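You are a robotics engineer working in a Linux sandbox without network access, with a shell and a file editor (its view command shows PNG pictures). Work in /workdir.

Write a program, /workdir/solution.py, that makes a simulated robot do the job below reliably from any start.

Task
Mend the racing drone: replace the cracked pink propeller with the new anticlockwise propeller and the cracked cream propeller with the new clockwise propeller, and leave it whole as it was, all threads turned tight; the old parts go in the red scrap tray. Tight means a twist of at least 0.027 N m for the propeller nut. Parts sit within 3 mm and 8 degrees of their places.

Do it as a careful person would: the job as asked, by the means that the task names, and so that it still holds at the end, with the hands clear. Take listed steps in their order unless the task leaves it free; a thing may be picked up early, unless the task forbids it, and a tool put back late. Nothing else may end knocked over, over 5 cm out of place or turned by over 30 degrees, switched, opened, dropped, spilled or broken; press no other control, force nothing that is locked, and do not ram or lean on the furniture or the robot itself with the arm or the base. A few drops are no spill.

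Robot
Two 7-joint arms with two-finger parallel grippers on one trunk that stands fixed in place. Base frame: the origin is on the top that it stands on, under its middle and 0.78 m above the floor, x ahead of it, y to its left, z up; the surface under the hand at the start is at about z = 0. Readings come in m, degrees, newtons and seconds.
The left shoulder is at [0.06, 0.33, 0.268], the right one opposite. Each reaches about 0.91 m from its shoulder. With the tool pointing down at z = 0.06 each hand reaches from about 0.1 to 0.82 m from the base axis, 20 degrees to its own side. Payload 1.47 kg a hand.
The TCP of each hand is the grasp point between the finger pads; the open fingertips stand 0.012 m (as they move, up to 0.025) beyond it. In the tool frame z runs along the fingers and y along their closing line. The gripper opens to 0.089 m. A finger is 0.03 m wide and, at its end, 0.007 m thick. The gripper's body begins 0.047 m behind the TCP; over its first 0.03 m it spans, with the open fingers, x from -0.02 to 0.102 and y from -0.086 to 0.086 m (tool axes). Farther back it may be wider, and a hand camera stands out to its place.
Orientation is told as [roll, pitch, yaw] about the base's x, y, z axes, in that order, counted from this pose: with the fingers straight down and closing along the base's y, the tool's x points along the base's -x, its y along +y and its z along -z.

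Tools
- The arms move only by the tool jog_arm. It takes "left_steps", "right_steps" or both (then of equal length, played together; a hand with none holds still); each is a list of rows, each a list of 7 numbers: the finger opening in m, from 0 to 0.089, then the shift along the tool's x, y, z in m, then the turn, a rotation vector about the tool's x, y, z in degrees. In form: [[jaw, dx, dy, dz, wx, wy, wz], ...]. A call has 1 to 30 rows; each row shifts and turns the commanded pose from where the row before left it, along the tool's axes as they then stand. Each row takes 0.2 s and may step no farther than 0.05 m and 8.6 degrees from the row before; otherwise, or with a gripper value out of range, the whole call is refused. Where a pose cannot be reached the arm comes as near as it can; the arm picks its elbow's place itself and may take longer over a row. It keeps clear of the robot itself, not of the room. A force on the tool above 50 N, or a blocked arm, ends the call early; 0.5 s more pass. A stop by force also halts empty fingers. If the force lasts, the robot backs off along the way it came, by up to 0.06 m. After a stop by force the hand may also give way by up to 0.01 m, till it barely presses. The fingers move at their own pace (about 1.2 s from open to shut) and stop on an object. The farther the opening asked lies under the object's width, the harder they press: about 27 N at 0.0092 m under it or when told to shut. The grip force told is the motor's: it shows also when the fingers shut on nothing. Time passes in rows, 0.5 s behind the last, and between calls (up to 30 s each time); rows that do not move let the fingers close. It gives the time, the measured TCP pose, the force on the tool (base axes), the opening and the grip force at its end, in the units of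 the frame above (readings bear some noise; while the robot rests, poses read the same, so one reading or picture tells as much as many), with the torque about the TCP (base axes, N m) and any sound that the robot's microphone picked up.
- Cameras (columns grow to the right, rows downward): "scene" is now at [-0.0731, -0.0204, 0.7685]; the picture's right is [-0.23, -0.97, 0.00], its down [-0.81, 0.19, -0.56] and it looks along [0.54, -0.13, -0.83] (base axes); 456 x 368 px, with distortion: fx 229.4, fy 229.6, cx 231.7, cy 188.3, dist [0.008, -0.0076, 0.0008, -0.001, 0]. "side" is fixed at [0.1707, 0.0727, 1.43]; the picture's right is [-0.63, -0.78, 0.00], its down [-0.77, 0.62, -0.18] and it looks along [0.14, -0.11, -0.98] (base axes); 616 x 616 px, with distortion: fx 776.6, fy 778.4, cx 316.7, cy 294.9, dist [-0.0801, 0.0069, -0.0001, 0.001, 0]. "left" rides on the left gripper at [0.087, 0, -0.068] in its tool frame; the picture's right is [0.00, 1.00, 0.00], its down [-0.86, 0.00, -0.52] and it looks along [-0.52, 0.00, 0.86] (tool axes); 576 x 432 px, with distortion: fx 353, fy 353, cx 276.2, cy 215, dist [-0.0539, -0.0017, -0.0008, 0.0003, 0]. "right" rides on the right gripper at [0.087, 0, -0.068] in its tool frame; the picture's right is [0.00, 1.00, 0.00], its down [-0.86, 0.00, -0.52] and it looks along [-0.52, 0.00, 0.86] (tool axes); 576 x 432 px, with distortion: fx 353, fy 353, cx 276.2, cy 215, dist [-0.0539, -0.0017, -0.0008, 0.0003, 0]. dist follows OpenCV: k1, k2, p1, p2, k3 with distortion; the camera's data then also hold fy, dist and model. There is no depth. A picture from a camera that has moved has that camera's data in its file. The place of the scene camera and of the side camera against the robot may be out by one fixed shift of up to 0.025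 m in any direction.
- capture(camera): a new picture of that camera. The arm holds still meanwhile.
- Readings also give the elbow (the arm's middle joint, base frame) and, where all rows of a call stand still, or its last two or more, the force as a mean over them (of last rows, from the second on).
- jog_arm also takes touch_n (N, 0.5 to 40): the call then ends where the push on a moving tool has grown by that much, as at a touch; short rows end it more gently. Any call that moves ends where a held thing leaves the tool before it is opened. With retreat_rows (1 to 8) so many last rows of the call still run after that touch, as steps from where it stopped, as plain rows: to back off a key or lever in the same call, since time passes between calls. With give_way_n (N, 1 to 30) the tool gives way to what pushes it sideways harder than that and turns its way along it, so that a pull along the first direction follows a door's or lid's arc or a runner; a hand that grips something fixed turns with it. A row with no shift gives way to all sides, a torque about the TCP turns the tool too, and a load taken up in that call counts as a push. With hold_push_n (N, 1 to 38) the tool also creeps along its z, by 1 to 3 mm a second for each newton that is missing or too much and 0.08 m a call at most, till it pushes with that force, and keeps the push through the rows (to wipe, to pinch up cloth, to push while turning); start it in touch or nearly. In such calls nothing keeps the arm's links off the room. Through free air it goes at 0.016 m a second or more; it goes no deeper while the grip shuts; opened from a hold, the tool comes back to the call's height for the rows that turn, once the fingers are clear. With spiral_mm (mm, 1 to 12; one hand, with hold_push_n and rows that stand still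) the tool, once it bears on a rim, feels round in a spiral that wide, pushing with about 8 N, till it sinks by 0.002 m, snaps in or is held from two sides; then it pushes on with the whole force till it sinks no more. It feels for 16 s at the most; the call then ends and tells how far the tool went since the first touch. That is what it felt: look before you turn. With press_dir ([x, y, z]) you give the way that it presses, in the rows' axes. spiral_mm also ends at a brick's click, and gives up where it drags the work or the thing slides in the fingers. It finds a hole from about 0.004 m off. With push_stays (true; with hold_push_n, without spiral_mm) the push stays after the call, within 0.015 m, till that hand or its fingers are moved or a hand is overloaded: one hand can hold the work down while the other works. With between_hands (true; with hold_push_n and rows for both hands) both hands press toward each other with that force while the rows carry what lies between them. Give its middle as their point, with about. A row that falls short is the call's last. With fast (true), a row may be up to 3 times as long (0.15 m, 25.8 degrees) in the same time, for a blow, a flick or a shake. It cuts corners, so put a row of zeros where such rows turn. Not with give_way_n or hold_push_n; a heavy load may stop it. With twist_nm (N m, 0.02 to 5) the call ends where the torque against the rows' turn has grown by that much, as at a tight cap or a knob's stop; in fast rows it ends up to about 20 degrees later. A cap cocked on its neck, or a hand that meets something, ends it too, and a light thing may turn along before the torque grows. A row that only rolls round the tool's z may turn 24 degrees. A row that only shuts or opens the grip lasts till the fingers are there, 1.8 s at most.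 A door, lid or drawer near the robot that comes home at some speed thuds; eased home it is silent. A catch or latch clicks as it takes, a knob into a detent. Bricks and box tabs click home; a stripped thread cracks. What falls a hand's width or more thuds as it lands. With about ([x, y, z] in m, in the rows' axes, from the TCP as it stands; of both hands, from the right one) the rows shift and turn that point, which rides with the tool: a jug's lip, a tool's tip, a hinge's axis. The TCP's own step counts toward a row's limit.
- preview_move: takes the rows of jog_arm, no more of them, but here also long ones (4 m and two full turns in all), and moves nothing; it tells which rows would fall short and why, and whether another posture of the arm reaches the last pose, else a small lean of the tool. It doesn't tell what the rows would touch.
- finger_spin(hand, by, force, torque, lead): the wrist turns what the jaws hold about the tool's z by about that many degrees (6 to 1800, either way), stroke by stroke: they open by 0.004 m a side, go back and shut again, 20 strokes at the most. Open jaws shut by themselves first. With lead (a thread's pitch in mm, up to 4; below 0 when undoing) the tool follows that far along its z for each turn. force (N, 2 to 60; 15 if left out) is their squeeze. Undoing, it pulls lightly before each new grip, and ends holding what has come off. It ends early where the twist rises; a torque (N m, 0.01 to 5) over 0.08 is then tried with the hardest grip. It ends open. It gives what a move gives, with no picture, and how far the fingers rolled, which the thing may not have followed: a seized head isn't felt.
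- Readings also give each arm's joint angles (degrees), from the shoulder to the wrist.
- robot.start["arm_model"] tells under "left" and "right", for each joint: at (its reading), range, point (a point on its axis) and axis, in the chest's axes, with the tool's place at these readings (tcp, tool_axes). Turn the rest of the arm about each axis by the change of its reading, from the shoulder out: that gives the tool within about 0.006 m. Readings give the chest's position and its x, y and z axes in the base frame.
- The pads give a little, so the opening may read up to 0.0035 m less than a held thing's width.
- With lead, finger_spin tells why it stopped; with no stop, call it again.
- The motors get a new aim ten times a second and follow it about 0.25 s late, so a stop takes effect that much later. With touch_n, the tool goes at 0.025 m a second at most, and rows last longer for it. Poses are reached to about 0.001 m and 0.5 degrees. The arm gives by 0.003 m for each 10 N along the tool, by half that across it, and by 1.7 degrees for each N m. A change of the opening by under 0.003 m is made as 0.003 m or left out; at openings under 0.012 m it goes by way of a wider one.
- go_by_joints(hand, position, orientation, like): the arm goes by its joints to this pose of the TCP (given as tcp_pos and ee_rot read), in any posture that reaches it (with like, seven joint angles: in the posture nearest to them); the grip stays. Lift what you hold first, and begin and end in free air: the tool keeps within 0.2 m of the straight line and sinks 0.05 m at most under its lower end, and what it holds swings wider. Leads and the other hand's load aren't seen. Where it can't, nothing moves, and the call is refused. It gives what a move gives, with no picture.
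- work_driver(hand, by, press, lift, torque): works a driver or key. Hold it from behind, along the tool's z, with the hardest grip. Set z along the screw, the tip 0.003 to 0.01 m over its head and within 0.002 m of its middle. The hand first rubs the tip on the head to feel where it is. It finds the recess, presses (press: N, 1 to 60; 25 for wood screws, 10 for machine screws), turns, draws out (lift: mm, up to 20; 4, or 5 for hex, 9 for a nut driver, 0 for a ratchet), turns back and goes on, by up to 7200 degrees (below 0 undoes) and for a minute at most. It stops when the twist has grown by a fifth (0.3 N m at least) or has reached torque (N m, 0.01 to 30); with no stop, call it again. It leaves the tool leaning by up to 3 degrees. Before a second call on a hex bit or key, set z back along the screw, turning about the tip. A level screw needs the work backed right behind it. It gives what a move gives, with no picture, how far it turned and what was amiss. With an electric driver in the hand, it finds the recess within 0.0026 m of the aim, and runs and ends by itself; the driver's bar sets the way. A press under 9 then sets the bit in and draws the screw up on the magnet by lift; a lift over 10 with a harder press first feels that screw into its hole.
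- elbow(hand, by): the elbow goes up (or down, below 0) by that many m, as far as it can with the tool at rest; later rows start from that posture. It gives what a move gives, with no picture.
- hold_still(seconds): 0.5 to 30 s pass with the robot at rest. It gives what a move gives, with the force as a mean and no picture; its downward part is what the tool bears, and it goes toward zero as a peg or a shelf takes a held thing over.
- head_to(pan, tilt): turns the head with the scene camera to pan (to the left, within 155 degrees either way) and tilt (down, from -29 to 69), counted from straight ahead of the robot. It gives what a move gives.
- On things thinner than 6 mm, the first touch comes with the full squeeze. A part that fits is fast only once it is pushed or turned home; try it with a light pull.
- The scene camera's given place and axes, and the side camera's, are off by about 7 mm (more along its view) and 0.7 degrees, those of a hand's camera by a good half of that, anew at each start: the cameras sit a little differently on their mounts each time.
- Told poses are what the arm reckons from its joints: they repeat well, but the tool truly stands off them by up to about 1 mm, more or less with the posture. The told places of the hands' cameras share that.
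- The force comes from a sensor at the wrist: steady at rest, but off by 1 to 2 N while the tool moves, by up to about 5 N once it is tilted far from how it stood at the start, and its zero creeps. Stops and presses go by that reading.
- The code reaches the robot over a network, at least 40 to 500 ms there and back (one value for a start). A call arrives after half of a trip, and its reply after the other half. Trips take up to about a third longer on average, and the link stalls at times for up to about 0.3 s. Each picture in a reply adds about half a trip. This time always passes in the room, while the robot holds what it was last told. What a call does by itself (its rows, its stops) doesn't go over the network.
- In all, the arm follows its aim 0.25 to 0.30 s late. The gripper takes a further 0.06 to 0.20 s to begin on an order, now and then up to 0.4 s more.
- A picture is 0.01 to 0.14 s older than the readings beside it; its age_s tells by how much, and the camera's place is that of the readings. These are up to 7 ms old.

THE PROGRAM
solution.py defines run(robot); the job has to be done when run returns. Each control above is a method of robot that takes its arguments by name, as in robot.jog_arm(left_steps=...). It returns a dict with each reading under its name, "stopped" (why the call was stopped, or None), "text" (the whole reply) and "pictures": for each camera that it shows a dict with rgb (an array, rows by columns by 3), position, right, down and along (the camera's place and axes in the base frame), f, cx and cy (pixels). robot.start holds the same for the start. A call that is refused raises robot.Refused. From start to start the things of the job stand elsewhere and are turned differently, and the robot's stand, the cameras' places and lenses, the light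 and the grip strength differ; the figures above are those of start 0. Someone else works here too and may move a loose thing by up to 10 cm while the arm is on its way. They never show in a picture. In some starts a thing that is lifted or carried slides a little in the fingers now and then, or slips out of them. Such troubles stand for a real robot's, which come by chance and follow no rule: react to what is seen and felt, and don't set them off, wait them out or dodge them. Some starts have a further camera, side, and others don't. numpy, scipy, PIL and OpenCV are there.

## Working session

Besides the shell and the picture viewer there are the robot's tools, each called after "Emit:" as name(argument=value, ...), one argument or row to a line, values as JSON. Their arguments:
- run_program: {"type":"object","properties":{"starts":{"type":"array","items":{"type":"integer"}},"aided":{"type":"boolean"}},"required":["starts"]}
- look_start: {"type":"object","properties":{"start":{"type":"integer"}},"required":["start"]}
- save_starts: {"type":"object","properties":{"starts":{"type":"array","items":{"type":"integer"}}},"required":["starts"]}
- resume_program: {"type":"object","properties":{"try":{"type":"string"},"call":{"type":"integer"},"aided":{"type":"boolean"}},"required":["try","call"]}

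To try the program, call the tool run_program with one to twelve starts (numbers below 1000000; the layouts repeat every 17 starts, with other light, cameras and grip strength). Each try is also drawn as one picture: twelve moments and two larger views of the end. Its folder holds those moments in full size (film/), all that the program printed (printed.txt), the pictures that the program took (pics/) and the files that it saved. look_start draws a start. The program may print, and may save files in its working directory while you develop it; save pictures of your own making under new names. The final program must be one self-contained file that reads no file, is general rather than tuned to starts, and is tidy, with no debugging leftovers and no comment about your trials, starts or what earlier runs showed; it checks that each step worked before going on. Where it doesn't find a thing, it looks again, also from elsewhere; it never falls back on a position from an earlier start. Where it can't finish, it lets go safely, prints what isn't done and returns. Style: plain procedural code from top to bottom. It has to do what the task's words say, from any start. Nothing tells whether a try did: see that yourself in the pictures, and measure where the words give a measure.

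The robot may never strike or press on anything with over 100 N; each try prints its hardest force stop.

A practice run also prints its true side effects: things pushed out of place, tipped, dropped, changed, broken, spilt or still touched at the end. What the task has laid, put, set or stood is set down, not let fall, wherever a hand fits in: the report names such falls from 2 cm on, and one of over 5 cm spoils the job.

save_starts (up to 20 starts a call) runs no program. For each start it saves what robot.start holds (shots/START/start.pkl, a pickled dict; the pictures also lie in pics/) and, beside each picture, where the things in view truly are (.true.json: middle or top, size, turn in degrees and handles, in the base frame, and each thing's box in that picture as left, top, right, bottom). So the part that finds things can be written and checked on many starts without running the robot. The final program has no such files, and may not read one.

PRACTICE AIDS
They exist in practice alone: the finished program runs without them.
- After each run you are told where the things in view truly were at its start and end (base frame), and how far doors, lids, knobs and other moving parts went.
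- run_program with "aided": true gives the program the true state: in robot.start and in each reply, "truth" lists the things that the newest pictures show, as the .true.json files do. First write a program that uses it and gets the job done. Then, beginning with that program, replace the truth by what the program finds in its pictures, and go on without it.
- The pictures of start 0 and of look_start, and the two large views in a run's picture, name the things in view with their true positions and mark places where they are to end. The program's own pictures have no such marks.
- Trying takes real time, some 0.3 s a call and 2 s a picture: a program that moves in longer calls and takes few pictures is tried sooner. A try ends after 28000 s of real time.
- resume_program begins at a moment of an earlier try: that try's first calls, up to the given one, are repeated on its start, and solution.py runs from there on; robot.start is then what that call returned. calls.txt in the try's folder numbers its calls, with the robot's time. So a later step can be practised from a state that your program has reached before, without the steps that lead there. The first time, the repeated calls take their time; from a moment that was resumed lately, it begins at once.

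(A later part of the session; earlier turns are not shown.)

```bash
cd /workdir && cat dev/p/motion.py && cat dev/p/dbg.py && cat dev/p/stub.py
```

```text
import cv2
import numpy as np
from scipy.spatial.transform import Rotation

SHOULDER = {'left': np.array([0.06, 0.33, 0.268]), 'right': np.array([0.06, -0.33, 0.268])}
LENS = np.array([0.087, 0.0, -0.068])       # hand camera, in the tool's axes
UPRIGHT = np.diag([-1.0, 1.0, -1.0])        # the tool's axes at orientation [0, 0, 0]
OPEN = 0.089

now = {}


class Trouble(Exception):
    """A step has failed, and trying again did not help."""


def unit(angle):
    return np.array([np.cos(np.radians(angle)), np.sin(np.radians(angle)), 0.0])


def up(height):
    return np.array([0.0, 0.0, height])


def at(point, height):
    return np.array([point[0], point[1], height])


def direction(vector):
    return float(np.degrees(np.arctan2(vector[1], vector[0])))


def wrap(angle, period=360.0):
    return (angle + period / 2) % period - period / 2


def gap(a, b):
    return float(np.hypot(a[0] - b[0], a[1] - b[1]))


def bearing(point, hand='right'):
    return direction(point - SHOULDER[hand])


def facing(heading, tilt=0.0, roll=0.0):
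    """Tool axes: the camera lies toward heading, and the fingers lean that way by tilt."""
    turn = Rotation.from_euler('ZYZ', [heading + 180, tilt, -roll], degrees=True)
    return turn.as_matrix() @ UPRIGHT


def order(control, **arguments):
    now['reply'] = getattr(now['robot'], control)(**arguments)
    return now['reply']


def reading(name, hand='right'):
    return np.array(now['reply'][hand + '_' + name])


def pose(hand='right'):
    axes = Rotation.from_euler('xyz', reading('ee_rot', hand), degrees=True).as_matrix() @ UPRIGHT
    return reading('tcp_pos', hand), axes


def aim(hand='right'):
    """The commanded pose, drawn toward the measured one so that no offset builds up."""
    (point, axes), (seen, seen_axes) = now[hand + ' aim'], pose(hand)
    turn = Rotation.from_matrix(axes.T @ seen_axes).as_rotvec()
    return point + 0.4 * (seen - point), axes @ Rotation.from_rotvec(0.4 * turn).as_matrix()


def heading_now():
    axes = pose()[1]
    return direction(axes[:, 1]) + 90


def jog(rows, hand='right', **options):
    """Plays the rows and follows the commanded pose; tells whether something stopped them."""
    point, axes = aim(hand)
    for first in range(0, len(rows), 30):
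        part = np.array(rows[first:first + 30], float)
        now[hand + ' jaw'] = part[-1, 0]
        stopped = order('jog_arm', **{hand + '_steps': part.tolist()}, **options)['stopped']
        for step in part:
            point, axes = point + axes @ step[1:4], axes @ Rotation.from_rotvec(step[4:], degrees=True).as_matrix()
        now[hand + ' aim'] = pose(hand) if stopped or 'hold_push_n' in options else (point, axes)
        if stopped:
            return True
    return False


def row(jaw, shift=(0, 0, 0), turn=(0, 0, 0)):
    return [jaw, *shift, *turn]


def grip(jaw, hand='right'):
    jog([row(jaw)], hand)
    return float(reading('width', hand))


def glide(point, axes=None, hand='right', step=0.04, jaw=None, **options):
    """Moves the TCP along a straight line; tells whether something stopped it."""
    here, start = aim(hand)
    turn = Rotation.from_matrix(start.T @ (start if axes is None else axes)).as_rotvec(degrees=True)
    count = int(np.ceil(max(np.linalg.norm(point - here) / step, np.linalg.norm(turn) / 8, 1)))
    jaw = now[hand + ' jaw'] if jaw is None else jaw
    rows = []
    for k in range(count):
        frame = start @ Rotation.from_rotvec(turn * k / count, degrees=True).as_matrix()
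        rows.append(row(jaw, frame.T @ (point - here) / count, turn / count))
    return jog(rows, hand, **options)


def swing(point, axes, hand='right', like=None):
    """Goes by the joints, by default into the posture with the elbow straight up."""
    if like is None:
        side = 1 if hand == 'right' else -1
        wrist = bearing(point - 0.24 * axes[:, 2], hand)
        like = [side * wrist, 15, 0, 110, 0, 70, -side * wrap(direction(axes[:, 1]) + 90 - wrist)]
    turn = Rotation.from_matrix(axes @ UPRIGHT).as_euler('xyz', degrees=True)
    reply = order('go_by_joints', hand=hand, position=[float(v) for v in point],
                  orientation=turn.tolist(), like=[float(v) for v in like])
    now[hand + ' aim'] = pose(hand) if reply['stopped'] else (point, axes)
    if reply['stopped']:
        raise Trouble('the %s arm met something on its way' % hand)


def push_felt():
    """The upward force on the right tool, at rest."""
    order('hold_still', seconds=0.5)
    return float(reading('ft_force')[2])


def begin(robot):
    now.clear()
    now.update(robot=robot, reply=robot.start)
    for hand in SHOULDER:
        now[hand + ' aim'], now[hand + ' jaw'] = pose(hand), min(OPEN, float(reading('width', hand)))
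import pickle
def log(tag, joints=False):
    r = now['reply']
    notes = ' '.join(l for l in r['text'].split('\n') if 'heard' in l or 'leant' in l or 'short' in l)
    print(tag, 't%.0f' % r['t'], r['right_tcp_pos'], 'h%.0f' % heading_now(), 'F', r['right_ft_force'], 'T', r['right_torque'][2], 'w', r['right_width'], 'L', r['left_ft_force'], r['right_joint angles'] if joints else '', (r['stopped'] or '')[:70], notes)
def shoot(tag, camera='right'):
    r = now['robot'].capture(camera=camera)
    pic = dict(r['pictures'][camera]); pic['truth'] = r.get('truth'); pic['tag'] = tag
    pic['reading'] = {k: v for k, v in now['reply'].items() if k not in ('pictures', 'truth', 'arm_model')}
    now['shots'] = now.get('shots', 0) + 1
    pickle.dump(pic, open('%03d_%s.pkl' % (now['shots'], tag), 'wb'))
    return pic
def things(pic, word, near=None, rad=0.03):
    return [t for t in pic['truth'] if word in t['name'] and 'centre' in t and (near is None or gap(t['centre'], near) < rad)]
def true_prop(t):
    pink = t['name'].startswith(('cracked pink', 'anticlockwise'))
    off = np.array([0.010, -0.004]) if pink else np.array([0.007, 0.009])
    a = np.radians(t['yaw'] + 90); c, s = np.cos(a), np.sin(a)
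    hub = np.array(t['centre'][:2]) - np.array([[c, -s], [s, c]]) @ off
    return np.r_[hub, t['centre'][2]], (t['yaw'] + (98 if pink else 70)) % 120
def brief(pic, near):
    print('     ', [(t['name'][:12], t['centre'], t.get('yaw', t.get('now')), t.get('foot_top_z'), t.get('tilt')) for t in things(pic, '', near) if 'prop' in t['name'] or 'motor' in t['name']])

say = print
def print(*a):
    with open('log.txt', 'a') as f: say(*a, file=f)
_order = order
def order(control, **arguments):
    r = _order(control, **arguments)
    now['calls'] = now.get('calls', 0) + 1
    if r.get('stopped') and 'changed by' not in r['stopped'] and 'torque grew' not in r['stopped'] or 'heard' in r['text']:
        print('  !!', 't%.1f' % r['t'], control, r['right_tcp_pos'], r['right_width'], r.get('stopped'), [l for l in r['text'].split('\n') if 'heard' in l])
    return r
NAMES = {'pink': ('cracked pink propeller', 'anticlockwise propeller'), 'cream': ('cracked cream propeller', 'clockwise propeller')}
MOTOR = {'pink': 'rear left motor', 'cream': 'front left motor'}
def overhead(point, height):
    axes = facing(bearing(point), 31)
    swing(at(point, height) - axes @ LENS, axes)
def survey():
    pic = shoot('scene', 'scene')
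    mat = [t for t in pic['truth'] if 'cracked' in t['name']] or [t for t in now['robot'].start['truth'] if 'cracked' in t['name']]
    c = np.mean([t['centre'] for t in mat], 0) + [0.005, 0.075, 0]
    overhead(c, 0.34)
    pic = shoot('survey')
    for kind in ('pink', 'cream'):
        now[kind] = at(true_prop(things(pic, NAMES[kind][0])[0])[0], 0.0)
    now['aft'] = direction(now['pink'] - now['cream'])
    now['shaft'] = 0.0468
def calibrate():
    M = at(now['cream'], now['shaft']); b = bearing(M)
    for k, (h, q) in enumerate(((135, (0.02, 0, 0.17)), (135, (0, 0, .05)), (45, (0, 0, .05)), (-45, (0, 0, .05)), (-135, (0, 0, .05)), (-90, (.05, .06, .08)), (-90, (.05, -.06, .08)), (-90, (.07, 0, .15)))):
        axes = facing(b + h)
        swing(M - axes @ q, axes)
        if k == 0: grip(0.03)
        shoot('cal%d' % k)
def find_shaft(kind, tag):
    pic = shoot(tag + '_' + kind)
    t = things(pic, MOTOR[kind])
    if t:
        if gap(t[0]['centre'], now[kind]) > 0.003: print('MOVED', kind, t[0]['centre'], now[kind])
        now[kind] = at(t[0]['centre'], 0.0)
    else: print('motor not in view')
    p = [t for t in things(pic, 'propeller', now[kind]) if 'nut' not in t['name']]
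    brief(pic, now[kind])
    return true_prop(p[0])[1] if p else None
def find_new(kind):
    overhead(now['cream'] + [0.14, 0.43, 0], 0.36)
    pic = shoot('stand_' + kind)
    t = [t for t in things(pic, '') if t['name'] == NAMES[kind][1] and t['centre'][2] < 0.03]
    return true_prop(t[0])
def see_prop(kind, which, guess, tag):
    pic = shoot(tag + '_' + kind)
    t = [t for t in things(pic, '', guess, 0.14) if t['name'] == NAMES[kind][which]]
    brief(pic, guess)
    if not t: return None
    hub, blade = true_prop(min(t, key=lambda t: gap(t['centre'], guess)))
    if gap(hub, guess) > 0.005: print('MOVED', tag, hub, guess)
    return hub, blade
def see_nut(guess, tag):
    pic = shoot(tag); brief(pic, guess)
    t = [t for t in things(pic, 'propeller nut', guess, 0.14) if t['centre'][2] < 0.02]
    return at(t[0]['centre'], 0) if t else None
def see_tray(camera, tag):
    pic = shoot(tag, camera)
    t = things(pic, 'red scrap tray') or [dict(centre=now['cream'] + [-0.044, -0.268, 0], yaw=-90)]
    print('      tray', t[0]['centre'], t[0]['yaw'])
    return at(t[0]['centre'], 0), t[0]['yaw']
```

```bash
cd /workdir && cat dev/p/task.py
```

```text
# ---------------------------------------------------------------- the job

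NUT_SHUT, NUT_OPEN, PROP_SHUT = 0.004, 0.016, 0.072
OFFSET = 0.025
# Per propeller, in degrees from the drone's nose-to-tail line.
LAYOUT = {
    'pink': dict(post=42, hand=(-115, 57, -72), like=[31, 50, 0, 80, 66, 66, -52], wait=(0.0, 0.16, 0.10), blade=36),
    'cream': dict(post=147, hand=(-55, 55, -73), like=[78, 45, 2, 125, 30, -45, 65], wait=(-0.04, 0.08, 0.11), blade=245),
}


def level(above):
    return now['shaft'] + above


def along_drone(shift):
    return shift[0] * unit(now['aft']) + shift[1] * unit(now['aft'] + 90) + up(shift[2])


def stow_left():
    swing(np.array([0.2, 0.55, 0.25]), facing(-30), 'left')


def post_pose(kind):
    plan = LAYOUT[kind]
    axes = facing(now['aft'] + plan['hand'][0], *plan['hand'][1:])
    tip = at(now[kind] + 0.056 * unit(now['aft'] + plan['post']), level(-0.018))
    return tip - 0.025 * axes[:, 2], axes


def block(kind):
    point, axes = post_pose(kind)
    swing(point + along_drone(LAYOUT[kind]['wait']), axes, 'left', LAYOUT[kind]['like'])
    glide(point - 0.02 * axes[:, 2] + up(0.04), axes, 'left', jaw=0.0)
    stopped = glide(point, axes, 'left', step=0.005, touch_n=4)
    print('block', stopped, reading('tcp_pos', 'left') - point, reading('joint angles', 'left'), reading('elbow', 'left'))


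def unblock(kind):
    point, axes = pose('left')
    glide(point - 0.02 * axes[:, 2] + up(0.04), axes, 'left', step=0.02)
    glide(point + along_drone(LAYOUT[kind]['wait']), axes, 'left')
    stow_left()


def regrip(point, heading):
    here, axes = aim()
    turn = wrap(heading_now() - heading)
    count = int(abs(turn) // 24.001) + 1
    turn = np.clip(turn / count, -24, 24)
    return ([row(NUT_OPEN), row(NUT_OPEN, axes.T @ (point - here))]
            + [row(NUT_OPEN, turn=(0, 0, turn))] * count + [row(NUT_OPEN), row(NUT_SHUT)])


def twist(angle, pace=24, pitch=0.0008):
    count = int(np.ceil(abs(angle) / pace))
    return [row(NUT_SHUT, (0, 0, pitch * angle / 360 / count), (0, 0, angle / count))] * count


def turn_rotor(kind, blade):
    """Turns the motor by its nut or shaft, so that the finger post finds room between two blades."""
    error = wrap(now['aft'] + LAYOUT[kind]['post'] + 60 - blade, 120)
    middle = bearing(now[kind]) - 95
    axes = facing(middle - error / 2)
    glide(at(now[kind], level(0.04)), axes, jaw=0.024)
    glide(at(now[kind], level(0.0187)), axes, step=0.005)
    grip(0.001); log('rotor %.0f' % error)
    jog([[0.001] + r[1:] for r in twist(-error, 8, 0)])
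    grip(0.024)
    glide(at(now[kind], level(0.043)), facing(middle))


def undo_nut(kind):
    middle = bearing(now[kind]) - 95
    swing(at(now[kind], level(0.08)), facing(middle))
    glide(at(now[kind], level(0.043)), jaw=0.03)
    blade = find_shaft(kind, 'before')
    glide(at(now[kind], level(0.03)), jaw=0.0); grip(0.0)
    glide(at(now[kind], level(0.018)), step=0.001, touch_n=1.5); log('shaft top')
    now['shaft'] = pose()[0][2] - 0.0241
    glide(at(now[kind], level(0.03)))
    turn_rotor(kind, blade)
    find_shaft(kind, 'turned')
    block(kind)
    glide(at(now[kind], level(0.0187)), step=0.005)
    for k in range(30):
        height = level(0.0187 + min(0.0002 * k, 0.001))
        jog(regrip(at(now[kind], height), middle - 60) + twist(-120))
        if k % 4 == 0 or k > 16: log('undo %d' % k)
        if not 0.0072 < reading('width') < 0.0098: raise Trouble('nut lost')
        if k >= 18:
            rest = push_felt()
            glide(pose()[0] + up(0.0025), step=0.001)
            pull = rest - push_felt()
            print('   pull', pull)
            if pull < 1.0:
                break
            glide(at(now[kind], height), step=0.001)
    now[kind] = at(pose()[0], 0.0)
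    glide(at(now[kind], level(0.038)), step=0.004); log('lifted')
    brief(shoot('nutheld_' + kind), now[kind])
    spot = (now['pink'] + now['cream']) / 2 + along_drone((0.004, -0.10, 0))
    axes = facing(bearing(spot) - 65)
    glide(at(spot, level(0.035)), axes, step=0.02)
    glide(at(spot, level(-0.012)), axes, step=0.02)
    glide(at(spot, level(-0.024)), axes, step=0.001, touch_n=1.5); log('parked')
    now['nut'] = at(pose()[0], 0.0)
    grip(0.024)
    glide(at(spot, level(0.02)), axes)
    see_nut(now['nut'], 'nutdown_' + kind)
    unblock(kind)


def prop_grip(hub, blade, tilt=0.0, deep=0.010):
    axes = facing(blade + 90, tilt)
    return hub + OFFSET * unit(blade) - deep * axes[:, 2], axes


def scrap_old(kind):
    wanted = now['aft'] + LAYOUT[kind]['blade']
    tray, tray_turn = see_tray('scene', 'trayscene_' + kind)
    point, axes = prop_grip(at(now[kind], level(-0.012)), wanted)
    glide(at(now['nut'], level(0.06)))
    swing(at(now['nut'], level(0.06)), axes)
    glide(at(point, level(0.045)), axes, jaw=OPEN); log('over old', True)
    blade = find_shaft(kind, 'old')
    blade = wanted + wrap(blade - wanted, 120)
    point, axes = prop_grip(at(now[kind], level(-0.012)), blade)
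    glide(point + up(0.025), axes)
    glide(point, axes, step=0.002, touch_n=2); log('at old')
    grip(PROP_SHUT); log('gripped')
    glide(*prop_grip(at(now[kind], level(-0.012)), wanted), step=0.002); log('turned')
    glide(at(pose()[0], level(0.023)), step=0.002); log('pulled')
    see_prop(kind, 0, now[kind], 'oldheld')
    glide(pose()[0] + along_drone((-0.03, -0.07, 0)), step=0.02)
    heading = tray_turn + 90 + wrap((90 if kind == 'pink' else -90) - tray_turn - 90, 90)
    glide(at(tray, level(0.023)), facing(heading), step=0.025); log('over tray', True)
    tray, tray_turn = see_tray('right', 'tray_' + kind)
    glide(at(tray, level(-0.012)), facing(heading), step=0.01)
    glide(at(tray, level(-0.029)), facing(heading), step=0.001, touch_n=1.5); log('in tray')
    grip(OPEN)
    glide(at(tray, level(0.08)))
    brief(shoot('scrapped_' + kind), tray)


def reaching(hub, blade):
    blade = bearing(hub) - 90 + wrap(blade - bearing(hub) + 90, 120)
    for tilt in range(0, 41, 2):
        point, axes = prop_grip(hub, blade, tilt, 0.007)
        if np.linalg.norm(point + up(0.03) - 0.24 * axes[:, 2] - SHOULDER['right']) < 0.722:
            return point, axes, blade, tilt
    raise Trouble('out of reach')


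def fit_new(kind):
    hub, blade = find_new(kind)
    point, axes, blade, tilt = reaching(hub, blade)
    swing(point + up(0.10) - 0.03 * unit(bearing(hub)), axes)
    glide(point + up(0.045), axes); log('over new, tilt %d' % tilt, True)
    hub, blade = see_prop(kind, 1, hub, 'new')
    point, axes, blade, tilt = reaching(hub, blade)
    glide(point + up(0.025), axes)
    glide(point, axes, step=0.002, touch_n=2); log('at new')
    grip(PROP_SHUT); log('gripped')
    drop = pose()[0][2] - hub[2]
    glide(pose()[0] + up(0.025), step=0.003); log('off peg')
    see_prop(kind, 1, hub, 'newheld')
    wanted = now['aft'] + LAYOUT[kind]['blade']
    point, axes = prop_grip(at(now[kind], level(0.010)), wanted, tilt, 0.007)
    side = (now['pink'] + now['cream']) / 2 + along_drone((-0.01, -0.08, 0))
    glide(at(pose()[0] - 0.08 * unit(bearing(hub)), level(0.08)), step=0.025)
    glide(at(side, level(0.08)), axes, step=0.025); log('carried', True)
    glide(at(side, point[2]), axes, step=0.02)
    glide(point + along_drone((0, -0.025, 0)), axes, step=0.02); log('beside', True)
    find_shaft(kind, 'bare')
    glide(point, axes, step=0.01)
    for attempt in range(3):
        hub, blade = see_prop(kind, 1, now[kind], 'newover')
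        point = at(pose()[0] + now[kind] - hub, point[2])
        glide(point, axes)
        rest = push_felt()
        glide(point - up(0.016), axes, step=0.001, touch_n=1.5); log('down'); shoot('down_' + kind)
        if pose()[0][2] - drop > level(0.002):
            jog(circle(PROP_SHUT, 0.002), hold_push_n=2, press_dir=[float(v) for v in axes.T @ up(-1)]); log('circled')
        if pose()[0][2] - drop < level(0.0015):
            break
        glide(point, axes, step=0.003)
    glide(at(pose()[0], level(-0.006) + drop), axes, step=0.001, touch_n=3); log('on shaft')
    brief(shoot('onshaft_' + kind), now[kind])
    grip(OPEN)
    glide(pose()[0] + up(0.03), step=0.01)
    brief(shoot('released_' + kind), now[kind])
    glide(at(now['nut'], level(0.045)))
    middle = bearing(now[kind]) - 95
    swing(at(now['nut'], level(0.06)), facing(middle))
    glide(at(now[kind], level(0.043)), jaw=0.03)
    find_shaft(kind, 'unpressed')
    glide(at(now[kind], level(0.035)), jaw=0.0105); grip(0.0105); log('press jaw')
    glide(at(now[kind], level(0.008)), step=0.001, touch_n=10); log('pressed')
    grip(0.03); glide(at(now[kind], level(0.043)), step=0.01)
    blade = find_shaft(kind, 'pressed')
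    turn_rotor(kind, blade)
    find_shaft(kind, 'turned2')


def circle(jaw, radius):
    t = np.linspace(0, 1, 31)
    reach = radius * np.minimum(1, 0.35 + t) * (t > 0)
    axes = pose()[1]
    path = np.array([r * unit(720 * s) for r, s in zip(reach, t)])
    return [row(jaw, axes.T @ d) for d in np.diff(path, axis=0)]


def tighten_nut(kind):
    middle = bearing(now[kind]) - 95
    spot = now['nut']
    axes = facing(bearing(spot) - 65)
    glide(at(spot, level(0.035)), axes)
    glide(at(spot, level(0.0)), axes, jaw=0.024)
    spot = see_nut(spot, 'nut_' + kind)
    glide(at(spot, level(-0.005)), axes)
    glide(at(spot, level(-0.0188)), axes, step=0.002, touch_n=1.5)
    grip(NUT_SHUT); log('nut picked')
    glide(at(spot, level(0.035)), axes, step=0.015)
    axes = facing(middle + 60)
    glide(at(now[kind], level(0.038)), axes, step=0.02); log('nut over')
    find_shaft(kind, 'nutover')
    block(kind)
    for attempt in range(3):
        glide(at(now[kind], level(0.032)), axes, step=0.004)
        glide(at(now[kind], level(0.017)), axes, step=0.001, touch_n=1.5); log('nut down'); shoot('nuton_' + kind)
        if pose()[0][2] > level(0.0237):
            jog(circle(NUT_SHUT, 0.0018), hold_push_n=2); log('circled')
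        if pose()[0][2] < level(0.0237):
            break
    else:
        raise Trouble('nut does not go on')
    now[kind] = at(pose()[0], 0.0)
    jog(twist(120)); log('first')
    for k in range(32):
        rows = regrip(at(now[kind], level(max(0.0187, 0.0205 - 0.0003 * k))), middle + 60)
        if k < 15:
            jog(rows + twist(120))
            if k % 4 == 0: log('tighten %d' % k)
            continue
        jog(rows)
        stopped = jog(twist(120, 4), twist_nm=0.04); log('tighten %d' % k)
        if stopped and jog(twist(20, 2), twist_nm=0.05):
            log('confirmed')
            break
    grip(0.024)
    glide(at(now[kind], level(0.043)), step=0.01)
    find_shaft(kind, 'tight')
    unblock(kind)


def run(robot):
    try:
        work(robot)
    except Exception as e:
        import traceback
        print(traceback.format_exc())
        say('FAILED', repr(e))
        shoot('failed')


def work(robot):
    begin(robot)
    stow_left()
    survey()
    calibrate()
    for kind in ('pink', 'cream'):
        undo_nut(kind)
        scrap_old(kind)
        fit_new(kind)
        tighten_nut(kind)
    glide(at(now['nut'], level(0.12)))
```

```bash
cd /workdir && cat dev/q/see0.py dev/q/see1.py && cat dev/w1.py && cat dev/common.py
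```

```text
# ---------------------------------------------------------------- pictures

def placed(picture, offset):
    """The picture with its camera shifted and turned by offset (m and radians, camera axes)."""
    axes = np.column_stack([picture['right'], picture['down'], picture['along']])
    return dict(picture, eye=picture['position'] + axes @ offset[:3],
                axes=axes @ Rotation.from_rotvec(offset[3:]).as_matrix())


def pixels(picture, points):
    seen = (np.asarray(points) - picture['eye']) @ picture['axes']
    depth = np.maximum(seen[..., 2], 1e-3)
    x, y = seen[..., 0] / depth, seen[..., 1] / depth
    k1, k2, p1, p2, k3 = picture['dist']
    r = np.minimum(x * x + y * y, 2.5)
    bend = 1 + r * (k1 + r * (k2 + r * k3))
    u = x * bend + 2 * p1 * x * y + p2 * (r + 2 * x * x)
    v = y * bend + 2 * p2 * x * y + p1 * (r + 2 * y * y)
    return np.stack([picture['f'] * u + picture['cx'], picture['fy'] * v + picture['cy']], -1)


def colours(picture, points):
    """The picture's colours at a grid of points; black outside the picture."""
    where = pixels(picture, points).astype(np.float32)
    return cv2.remap(picture['rgb'], where[..., 0], where[..., 1], cv2.INTER_LINEAR).astype(np.float32)


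def square(half, pitch):
    """A level grid of points round the origin, indexed by x and y."""
    line = np.arange(-round(half / pitch), round(half / pitch) + 1) * pitch
    return np.stack(np.meshgrid(line, line, [0.0], indexing='ij'), -1)[:, :, 0]


def blur(image, sigma):
    return cv2.GaussianBlur(image, (0, 0), sigma)


def summit(score, points):
    """The point of the highest score, refined between the grid's points."""
    i, j = np.unravel_index(np.argmax(score[1:-1, 1:-1]), np.subtract(score.shape, 2))
    point = points[i + 1, j + 1].copy()
    for (a, b, c), step in ((score[i:i + 3, j + 1], points[1, 0]), (score[i + 1, j:j + 3], points[0, 1])):
        point += (step - points[0, 0]) * np.clip((a - c) / min(2 * (a - 2 * b + c), -1e-9), -1, 1)
    return point


def find_wheel(picture, guess, reach):
    """The middle of a motor's twelve-spoked top, and how well it matches."""
    pitch, size = 0.0003, 50
    points = at(guess, WHEEL) + square(reach + size * pitch, pitch)
    grey = np.log(blur(colours(picture, points).min(-1), 0.8) + 12)
    grey -= blur(grey, 4)
    grey /= np.sqrt(blur(grey ** 2, 8) + 0.01)
    x, y, _ = np.moveaxis(square(size * pitch, pitch), -1, 0)
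    radius, angle = np.hypot(x, y), np.degrees(np.arctan2(y, x))
    best = -1
    for turn in range(0, 30, 3):
        spokes = np.abs(radius * np.radians(wrap(angle - turn, 30))) < 0.0007
        shape = blur(((spokes | (radius > 0.0122)) & (radius < 0.0134)).astype(np.float32), 1.2)
        shape = (shape - blur(shape, 4)) * (radius > 0.007)
        best = np.maximum(best, cv2.matchTemplate(grey, shape.astype(np.float32), cv2.TM_CCORR_NORMED))
    return summit(best, points[size:-size, size:-size]), float(best.max())


def shifted(image, shift):
    """The image read at a place that lies off by shift (in grid steps along x and y)."""
    matrix = np.float32([[1, 0, -shift[1]], [0, 1, -shift[0]]])
    return cv2.warpAffine(image, matrix, image.shape[1::-1], borderMode=cv2.BORDER_REPLICATE)


def tint(image, kind):
    """Two cues in which a blade outdoes its surroundings, and where its colour is likely."""
    red, green, blue = np.moveaxis(np.log(image + 15), -1, 0)
    if kind == 'pink':
        pink = np.clip(np.minimum(red - green, 2.5 * (blue - green) + 0.1), 0, 0.3)
        return np.dstack([pink / 0.12, np.clip(blue - green, -0.1, 0.2) / 0.1]), np.clip((red - green) / 0.1, 0, 1)
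    yellow = np.minimum(red, green) - blue
    likely = np.minimum(np.minimum(yellow + 0.35, 0.7 - yellow), np.minimum(0.35 - red + green, green - 4.0))
    return np.dstack([yellow / 0.07, red / 0.3]), np.clip(likely / 0.15, 0, 1)


def find_star(picture, kind, guess, reach):
    """Middle, mean blade direction and score of the best three-bladed star at the height of guess."""
    pitch = 0.001 if reach < 0.04 else 0.002
    size = round(0.07 / pitch)
    points = guess + square(reach + 0.071, pitch)
    cues, likely = (blur(layer, 0.0018 / pitch) for layer in tint(blur(colours(picture, points), 0.6), kind))
    maps = []
    for angle in range(0, 360, 3):
        aside = 0.010 * unit(angle + 90) / pitch
        ridge = (cues - np.maximum(shifted(cues, aside), shifted(cues, -aside))).max(-1)
        ridge = np.tanh(np.minimum(ridge, ridge * likely))
        maps.append(sum(shifted(ridge, r * unit(angle) / pitch)[size:-size, size:-size]
                        for r in np.linspace(0.014, 0.062, 9)) / 9)
    blades = np.array([np.roll(maps, -(angle // 3), 0) for angle in BLADES[kind]])
    score = 0.8 * blades.mean(0) + 0.2 * blades.min(0)
    best = int(np.argmax(score.max((1, 2))))
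    a, b, c = (score[(best + k) % 120].max() for k in (-1, 0, 1))
    blade = 3 * best + 3 * (a - c) / min(2 * (a - 2 * b + c), -1e-9) + np.mean(BLADES[kind]) - 120
    return summit(score[best], points[size:-size, size:-size]), float(blade), float(b)


def find_hub(picture, guess, reach):
    """The middle of a hub's top, by its bore, its rim and its foot, and how well they match."""
    pitch, size = 0.0002, 70
    points = guess + square(reach + size * pitch, pitch)
    along_x, along_y = np.gradient(blur(np.log(colours(picture, points) + 15), 1.5), axis=(0, 1))
    strength = ((along_x ** 2 + along_y ** 2).sum(-1, keepdims=True) + 0.0004) ** 0.8
    edges = np.dstack([(along_x ** 2 - along_y ** 2).sum(-1), 2 * (along_x * along_y).sum(-1)]) / strength
    view = picture['eye'] - guess
    foot = at(view, 0.0) * HUB_H / view[2]
    shape = 0
    for middle, radius in ((0 * foot, HUB_R[0]), (0 * foot, HUB_R[1]), (foot, HUB_R[1])):
        spoke = square(size * pitch, pitch) - middle
        ring = np.exp(-((np.linalg.norm(spoke, axis=-1) - radius) / 0.0003) ** 2) * (spoke @ middle >= 0)
        angle = 2 * np.arctan2(spoke[..., 1], spoke[..., 0])
        shape = shape + np.dstack([ring * np.cos(angle), ring * np.sin(angle)])
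    score = cv2.matchTemplate(edges.astype(np.float32), shape.astype(np.float32), cv2.TM_CCORR) / 900
    return summit(score, points[size:-size, size:-size]), float(score.max())
import glob,pickle,sys,time
exec(open('dev/p/motion.py').read()); WHEEL=0.0283
exec(open('dev/q/see0.py').read())
from scipy.optimize import least_squares
def load(f):
    p=pickle.load(open(f,'rb'))
    for k in ('position','right','down','along'): p[k]=np.array(p[k])
    return p
def truth(p,name,near=None):
    t=[t for t in p['truth'] if t['name']==name and 'centre' in t and (near is None or gap(t['centre'],near)<0.03)]
    return t
def calib(run,verbose=False):
    pics=[load(f) for f in sorted(glob.glob(run+'/*_cal*.pkl'))]
    M=at([t for p in pics for t in truth(p,'front left motor')][0]['centre'],WHEEL)
    off=np.zeros(6); c=M.copy()
    for reach in (0.012,0.003):
        found=[find_wheel(placed(p,off),c,reach) for p in pics]
        uv=[pixels(placed(p,off),f[0]) for p,f in zip(pics,found)]
        def res(x):
            out=[]
            for p,q in zip(pics,uv):
                pp=placed(p,x[:6]); P=at(x[6:],WHEEL)
                out+=list((pixels(pp,P)-q)*np.linalg.norm(P-pp['eye'])/pp['f']/0.0004)
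            return np.r_[out,x[:3]/0.005,x[3:6]/0.008]
        s=least_squares(res,np.r_[off,c[:2]],loss='soft_l1',x_scale=0.001)
        off=s.x[:6]; c=at(s.x[6:],WHEEL)
        if verbose: print(run[-8:],'sc',np.round([f[1] for f in found],2),'off',np.round(off[:3]*1e3,1),np.round(np.degrees(off[3:]),2),'c',np.round((c-M)[:2]*1e3,1),'res',np.round(np.hypot(*s.fun[:-6].reshape(-1,2).T)*.4,1))
    return off
if __name__=='__main__':
    offs={}
    for run in sorted(glob.glob('runs/03[056]_*')):
        offs[run]=calib(run,True)
    pickle.dump(offs,open('dev/offs.pkl','wb'))
exec(open('dev/w1.py').read().split("if __name__")[0])
sys.path.insert(0,'dev'); from mont import mont
exec(open('dev/p/dbg.py').read().split("def things")[1].split("def brief")[0].join(['def things','']))
offs=pickle.load(open('dev/offs.pkl','rb'))
def rot(g,a): return g@Rotation.from_euler('z',a,degrees=True).as_matrix().T
def pics(pattern,runs='runs/03[056]_*'):
    for run in sorted(glob.glob(runs)):
        for f in sorted(glob.glob(run+'/*'+pattern+'.pkl')):
            p=load(f); p['name']=run[-3:]+'/'+f.split('/')[-1][:-4]
            yield placed(p,offs[run] if 'scene' not in f else np.zeros(6))
def show(p,g,label=None):
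    im=colours(p,g).astype(np.uint8).transpose(1,0,2)[::-1,:,::-1].copy()
    cv2.putText(im,label or p['name'],(2,10),0,0.35,(0,255,255),1)
    return im
HUB_R=(0.0029,0.006)
exec(open('dev/q/see1.py').read())
NAMES = {'pink': ('cracked pink propeller', 'anticlockwise propeller'), 'cream': ('cracked cream propeller', 'clockwise propeller')}
MOTOR = {'pink': 'rear left motor', 'cream': 'front left motor'}
def stats(name,rows):
    a=np.array(rows); print(name,len(a),'mean',np.round(a.mean(0),1),'sd',np.round(a.std(0),1),'min',np.round(a.min(0),2))
np.set_printoptions(linewidth=250,suppress=True)
BLADES={'pink':(0,117,231),'cream':(0,120,240)}
HUB_H=0.007
```

```bash
cd /workdir && ls dev dev/q runs | head -150; ls runs/036_start119 | head -90; cat dev/mont.py
```

```text
dev:
c2.py
c3.py
c4.py
cal.py
common.py
e1.py
e10.py
e11.py
e12.py
e13.py
e14.py
e15.py
e16.py
e17.py
e18.py
e19.py
e2.py
e20.py
e21.py
e22.py
e23.py
e24.py
e26.py
e27.py
e28.py
e3.py
e4.py
e5.py
e6.py
e7.py
e8.py
e9.py
k1.py
k2.py
k3.py
k4.py
k5.py
k6.py
k7.py
lib0.py
m1.py
mont.py
offs.pkl
p
q
v1.py
v2.py
v3.py
v9.py
w1.py
w2.py
w3.py
w4.py
w5.py
w6.py
w7.py

dev/q:
see0.py
see1.py

runs:
002_start0
003_start0
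004_start0
005_start0
006_start0
007_start0
008_start0
009_start0
010_start0
011_start0
012_start0
013_start0
014_start0
015_start0
016_start0
017_start0
018_start0
019_start0
020_start0
021_start0
022_start0
023_start0
024_start0
024_start16
024_start8
025_start0
026_start0
027_start0
028_start0
029_start0
030_start0
031_start0
032_start0
033_start0
034_start9
035_start103
035_start106
035_start109
035_start113
036_start119
036_start120
036_start121
036_start122
036_start123
036_start124
036_start125
036_start126
036_start127
036_start129
001_scene.pkl
002_survey.pkl
003_cal0.pkl
004_cal1.pkl
005_cal2.pkl
006_cal3.pkl
007_cal4.pkl
008_cal5.pkl
009_cal6.pkl
010_cal7.pkl
011_before_pink.pkl
012_turned_pink.pkl
013_nutheld_pink.pkl
014_nutdown_pink.pkl
015_trayscene_pink.pkl
016_old_pink.pkl
017_oldheld_pink.pkl
018_tray_pink.pkl
019_scrapped_pink.pkl
020_stand_pink.pkl
021_new_pink.pkl
022_newheld_pink.pkl
023_bare_pink.pkl
024_newover_pink.pkl
025_down_pink.pkl
026_onshaft_pink.pkl
027_released_pink.pkl
028_unpressed_pink.pkl
029_pressed_pink.pkl
030_turned2_pink.pkl
031_nut_pink.pkl
032_nutover_pink.pkl
033_nuton_pink.pkl
034_tight_pink.pkl
035_before_cream.pkl
036_turned_cream.pkl
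037_nutheld_cream.pkl
038_nutdown_cream.pkl
039_trayscene_cream.pkl
040_old_cream.pkl
041_oldheld_cream.pkl
042_tray_cream.pkl
043_scrapped_cream.pkl
044_stand_cream.pkl
045_new_cream.pkl
046_newheld_cream.pkl
047_bare_cream.pkl
048_newover_cream.pkl
049_down_cream.pkl
050_onshaft_cream.pkl
051_released_cream.pkl
052_unpressed_cream.pkl
053_pressed_cream.pkl
054_turned2_cream.pkl
055_nut_cream.pkl
056_nutover_cream.pkl
057_nuton_cream.pkl
058_tight_cream.pkl
calls.txt
film
film.png
log.txt
pics
printed.txt
solution.py
import sys, cv2, numpy as np, pickle
def load(f):
    if f.endswith('.pkl'): return pickle.load(open(f,'rb'))['rgb'][:,:,::-1].copy()
    return cv2.imread(f)
def mont(files, out, cols=2, crop=None, scale=1.0, gamma=1.0):
    ims=[]
    for f in files:
        im=load(f) if isinstance(f,str) else f
        if crop: im=im[crop[1]:crop[3],crop[0]:crop[2]]
        im=cv2.resize(im,None,fx=scale,fy=scale,interpolation=cv2.INTER_CUBIC)
        if gamma!=1: im=(255*(im/255.)**gamma).astype(np.uint8)
        if isinstance(f,str): cv2.putText(im,f.split('/')[-1][:-4],(4,16),0,0.5,(0,255,255),1)
        ims.append(im)
    H=max(i.shape[0] for i in ims); W=max(i.shape[1] for i in ims)
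    ims=[cv2.copyMakeBorder(i,0,H-i.shape[0],0,W-i.shape[1],0) for i in ims]
    while len(ims)%cols: ims.append(ims[0]*0)
    cv2.imwrite(out,np.vstack([np.hstack(ims[i:i+cols]) for i in range(0,len(ims),cols)]))
if __name__=='__main__':
    import argparse
    a=argparse.ArgumentParser(); a.add_argument('files',nargs='+'); a.add_argument('-o',default='/workdir/view/m.png'); a.add_argument('-c',type=int,default=2); a.add_argument('--crop',type=int,nargs=4); a.add_argument('-s',type=float,default=1); a.add_argument('-g',type=float,default=1)
    a=a.parse_args(); mont(a.files,a.o,a.c,a.crop,a.s,a.g)
```

View /workdir/start0/pics/000_scene.png

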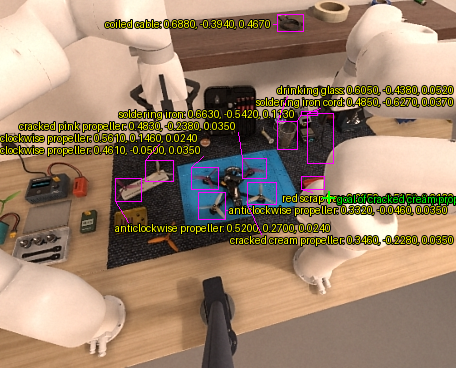

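```bash
cd /workdir && python dev/mont.py runs/036_start{119,120,122,123,125,127}/002_survey.pkl -c 3 -o view/m.png; python dev/mont.py runs/036_start{119,120,122,123,125,127}/001_scene.pkl -c 3 -o view/m2.png
```

```text
(no output)
```

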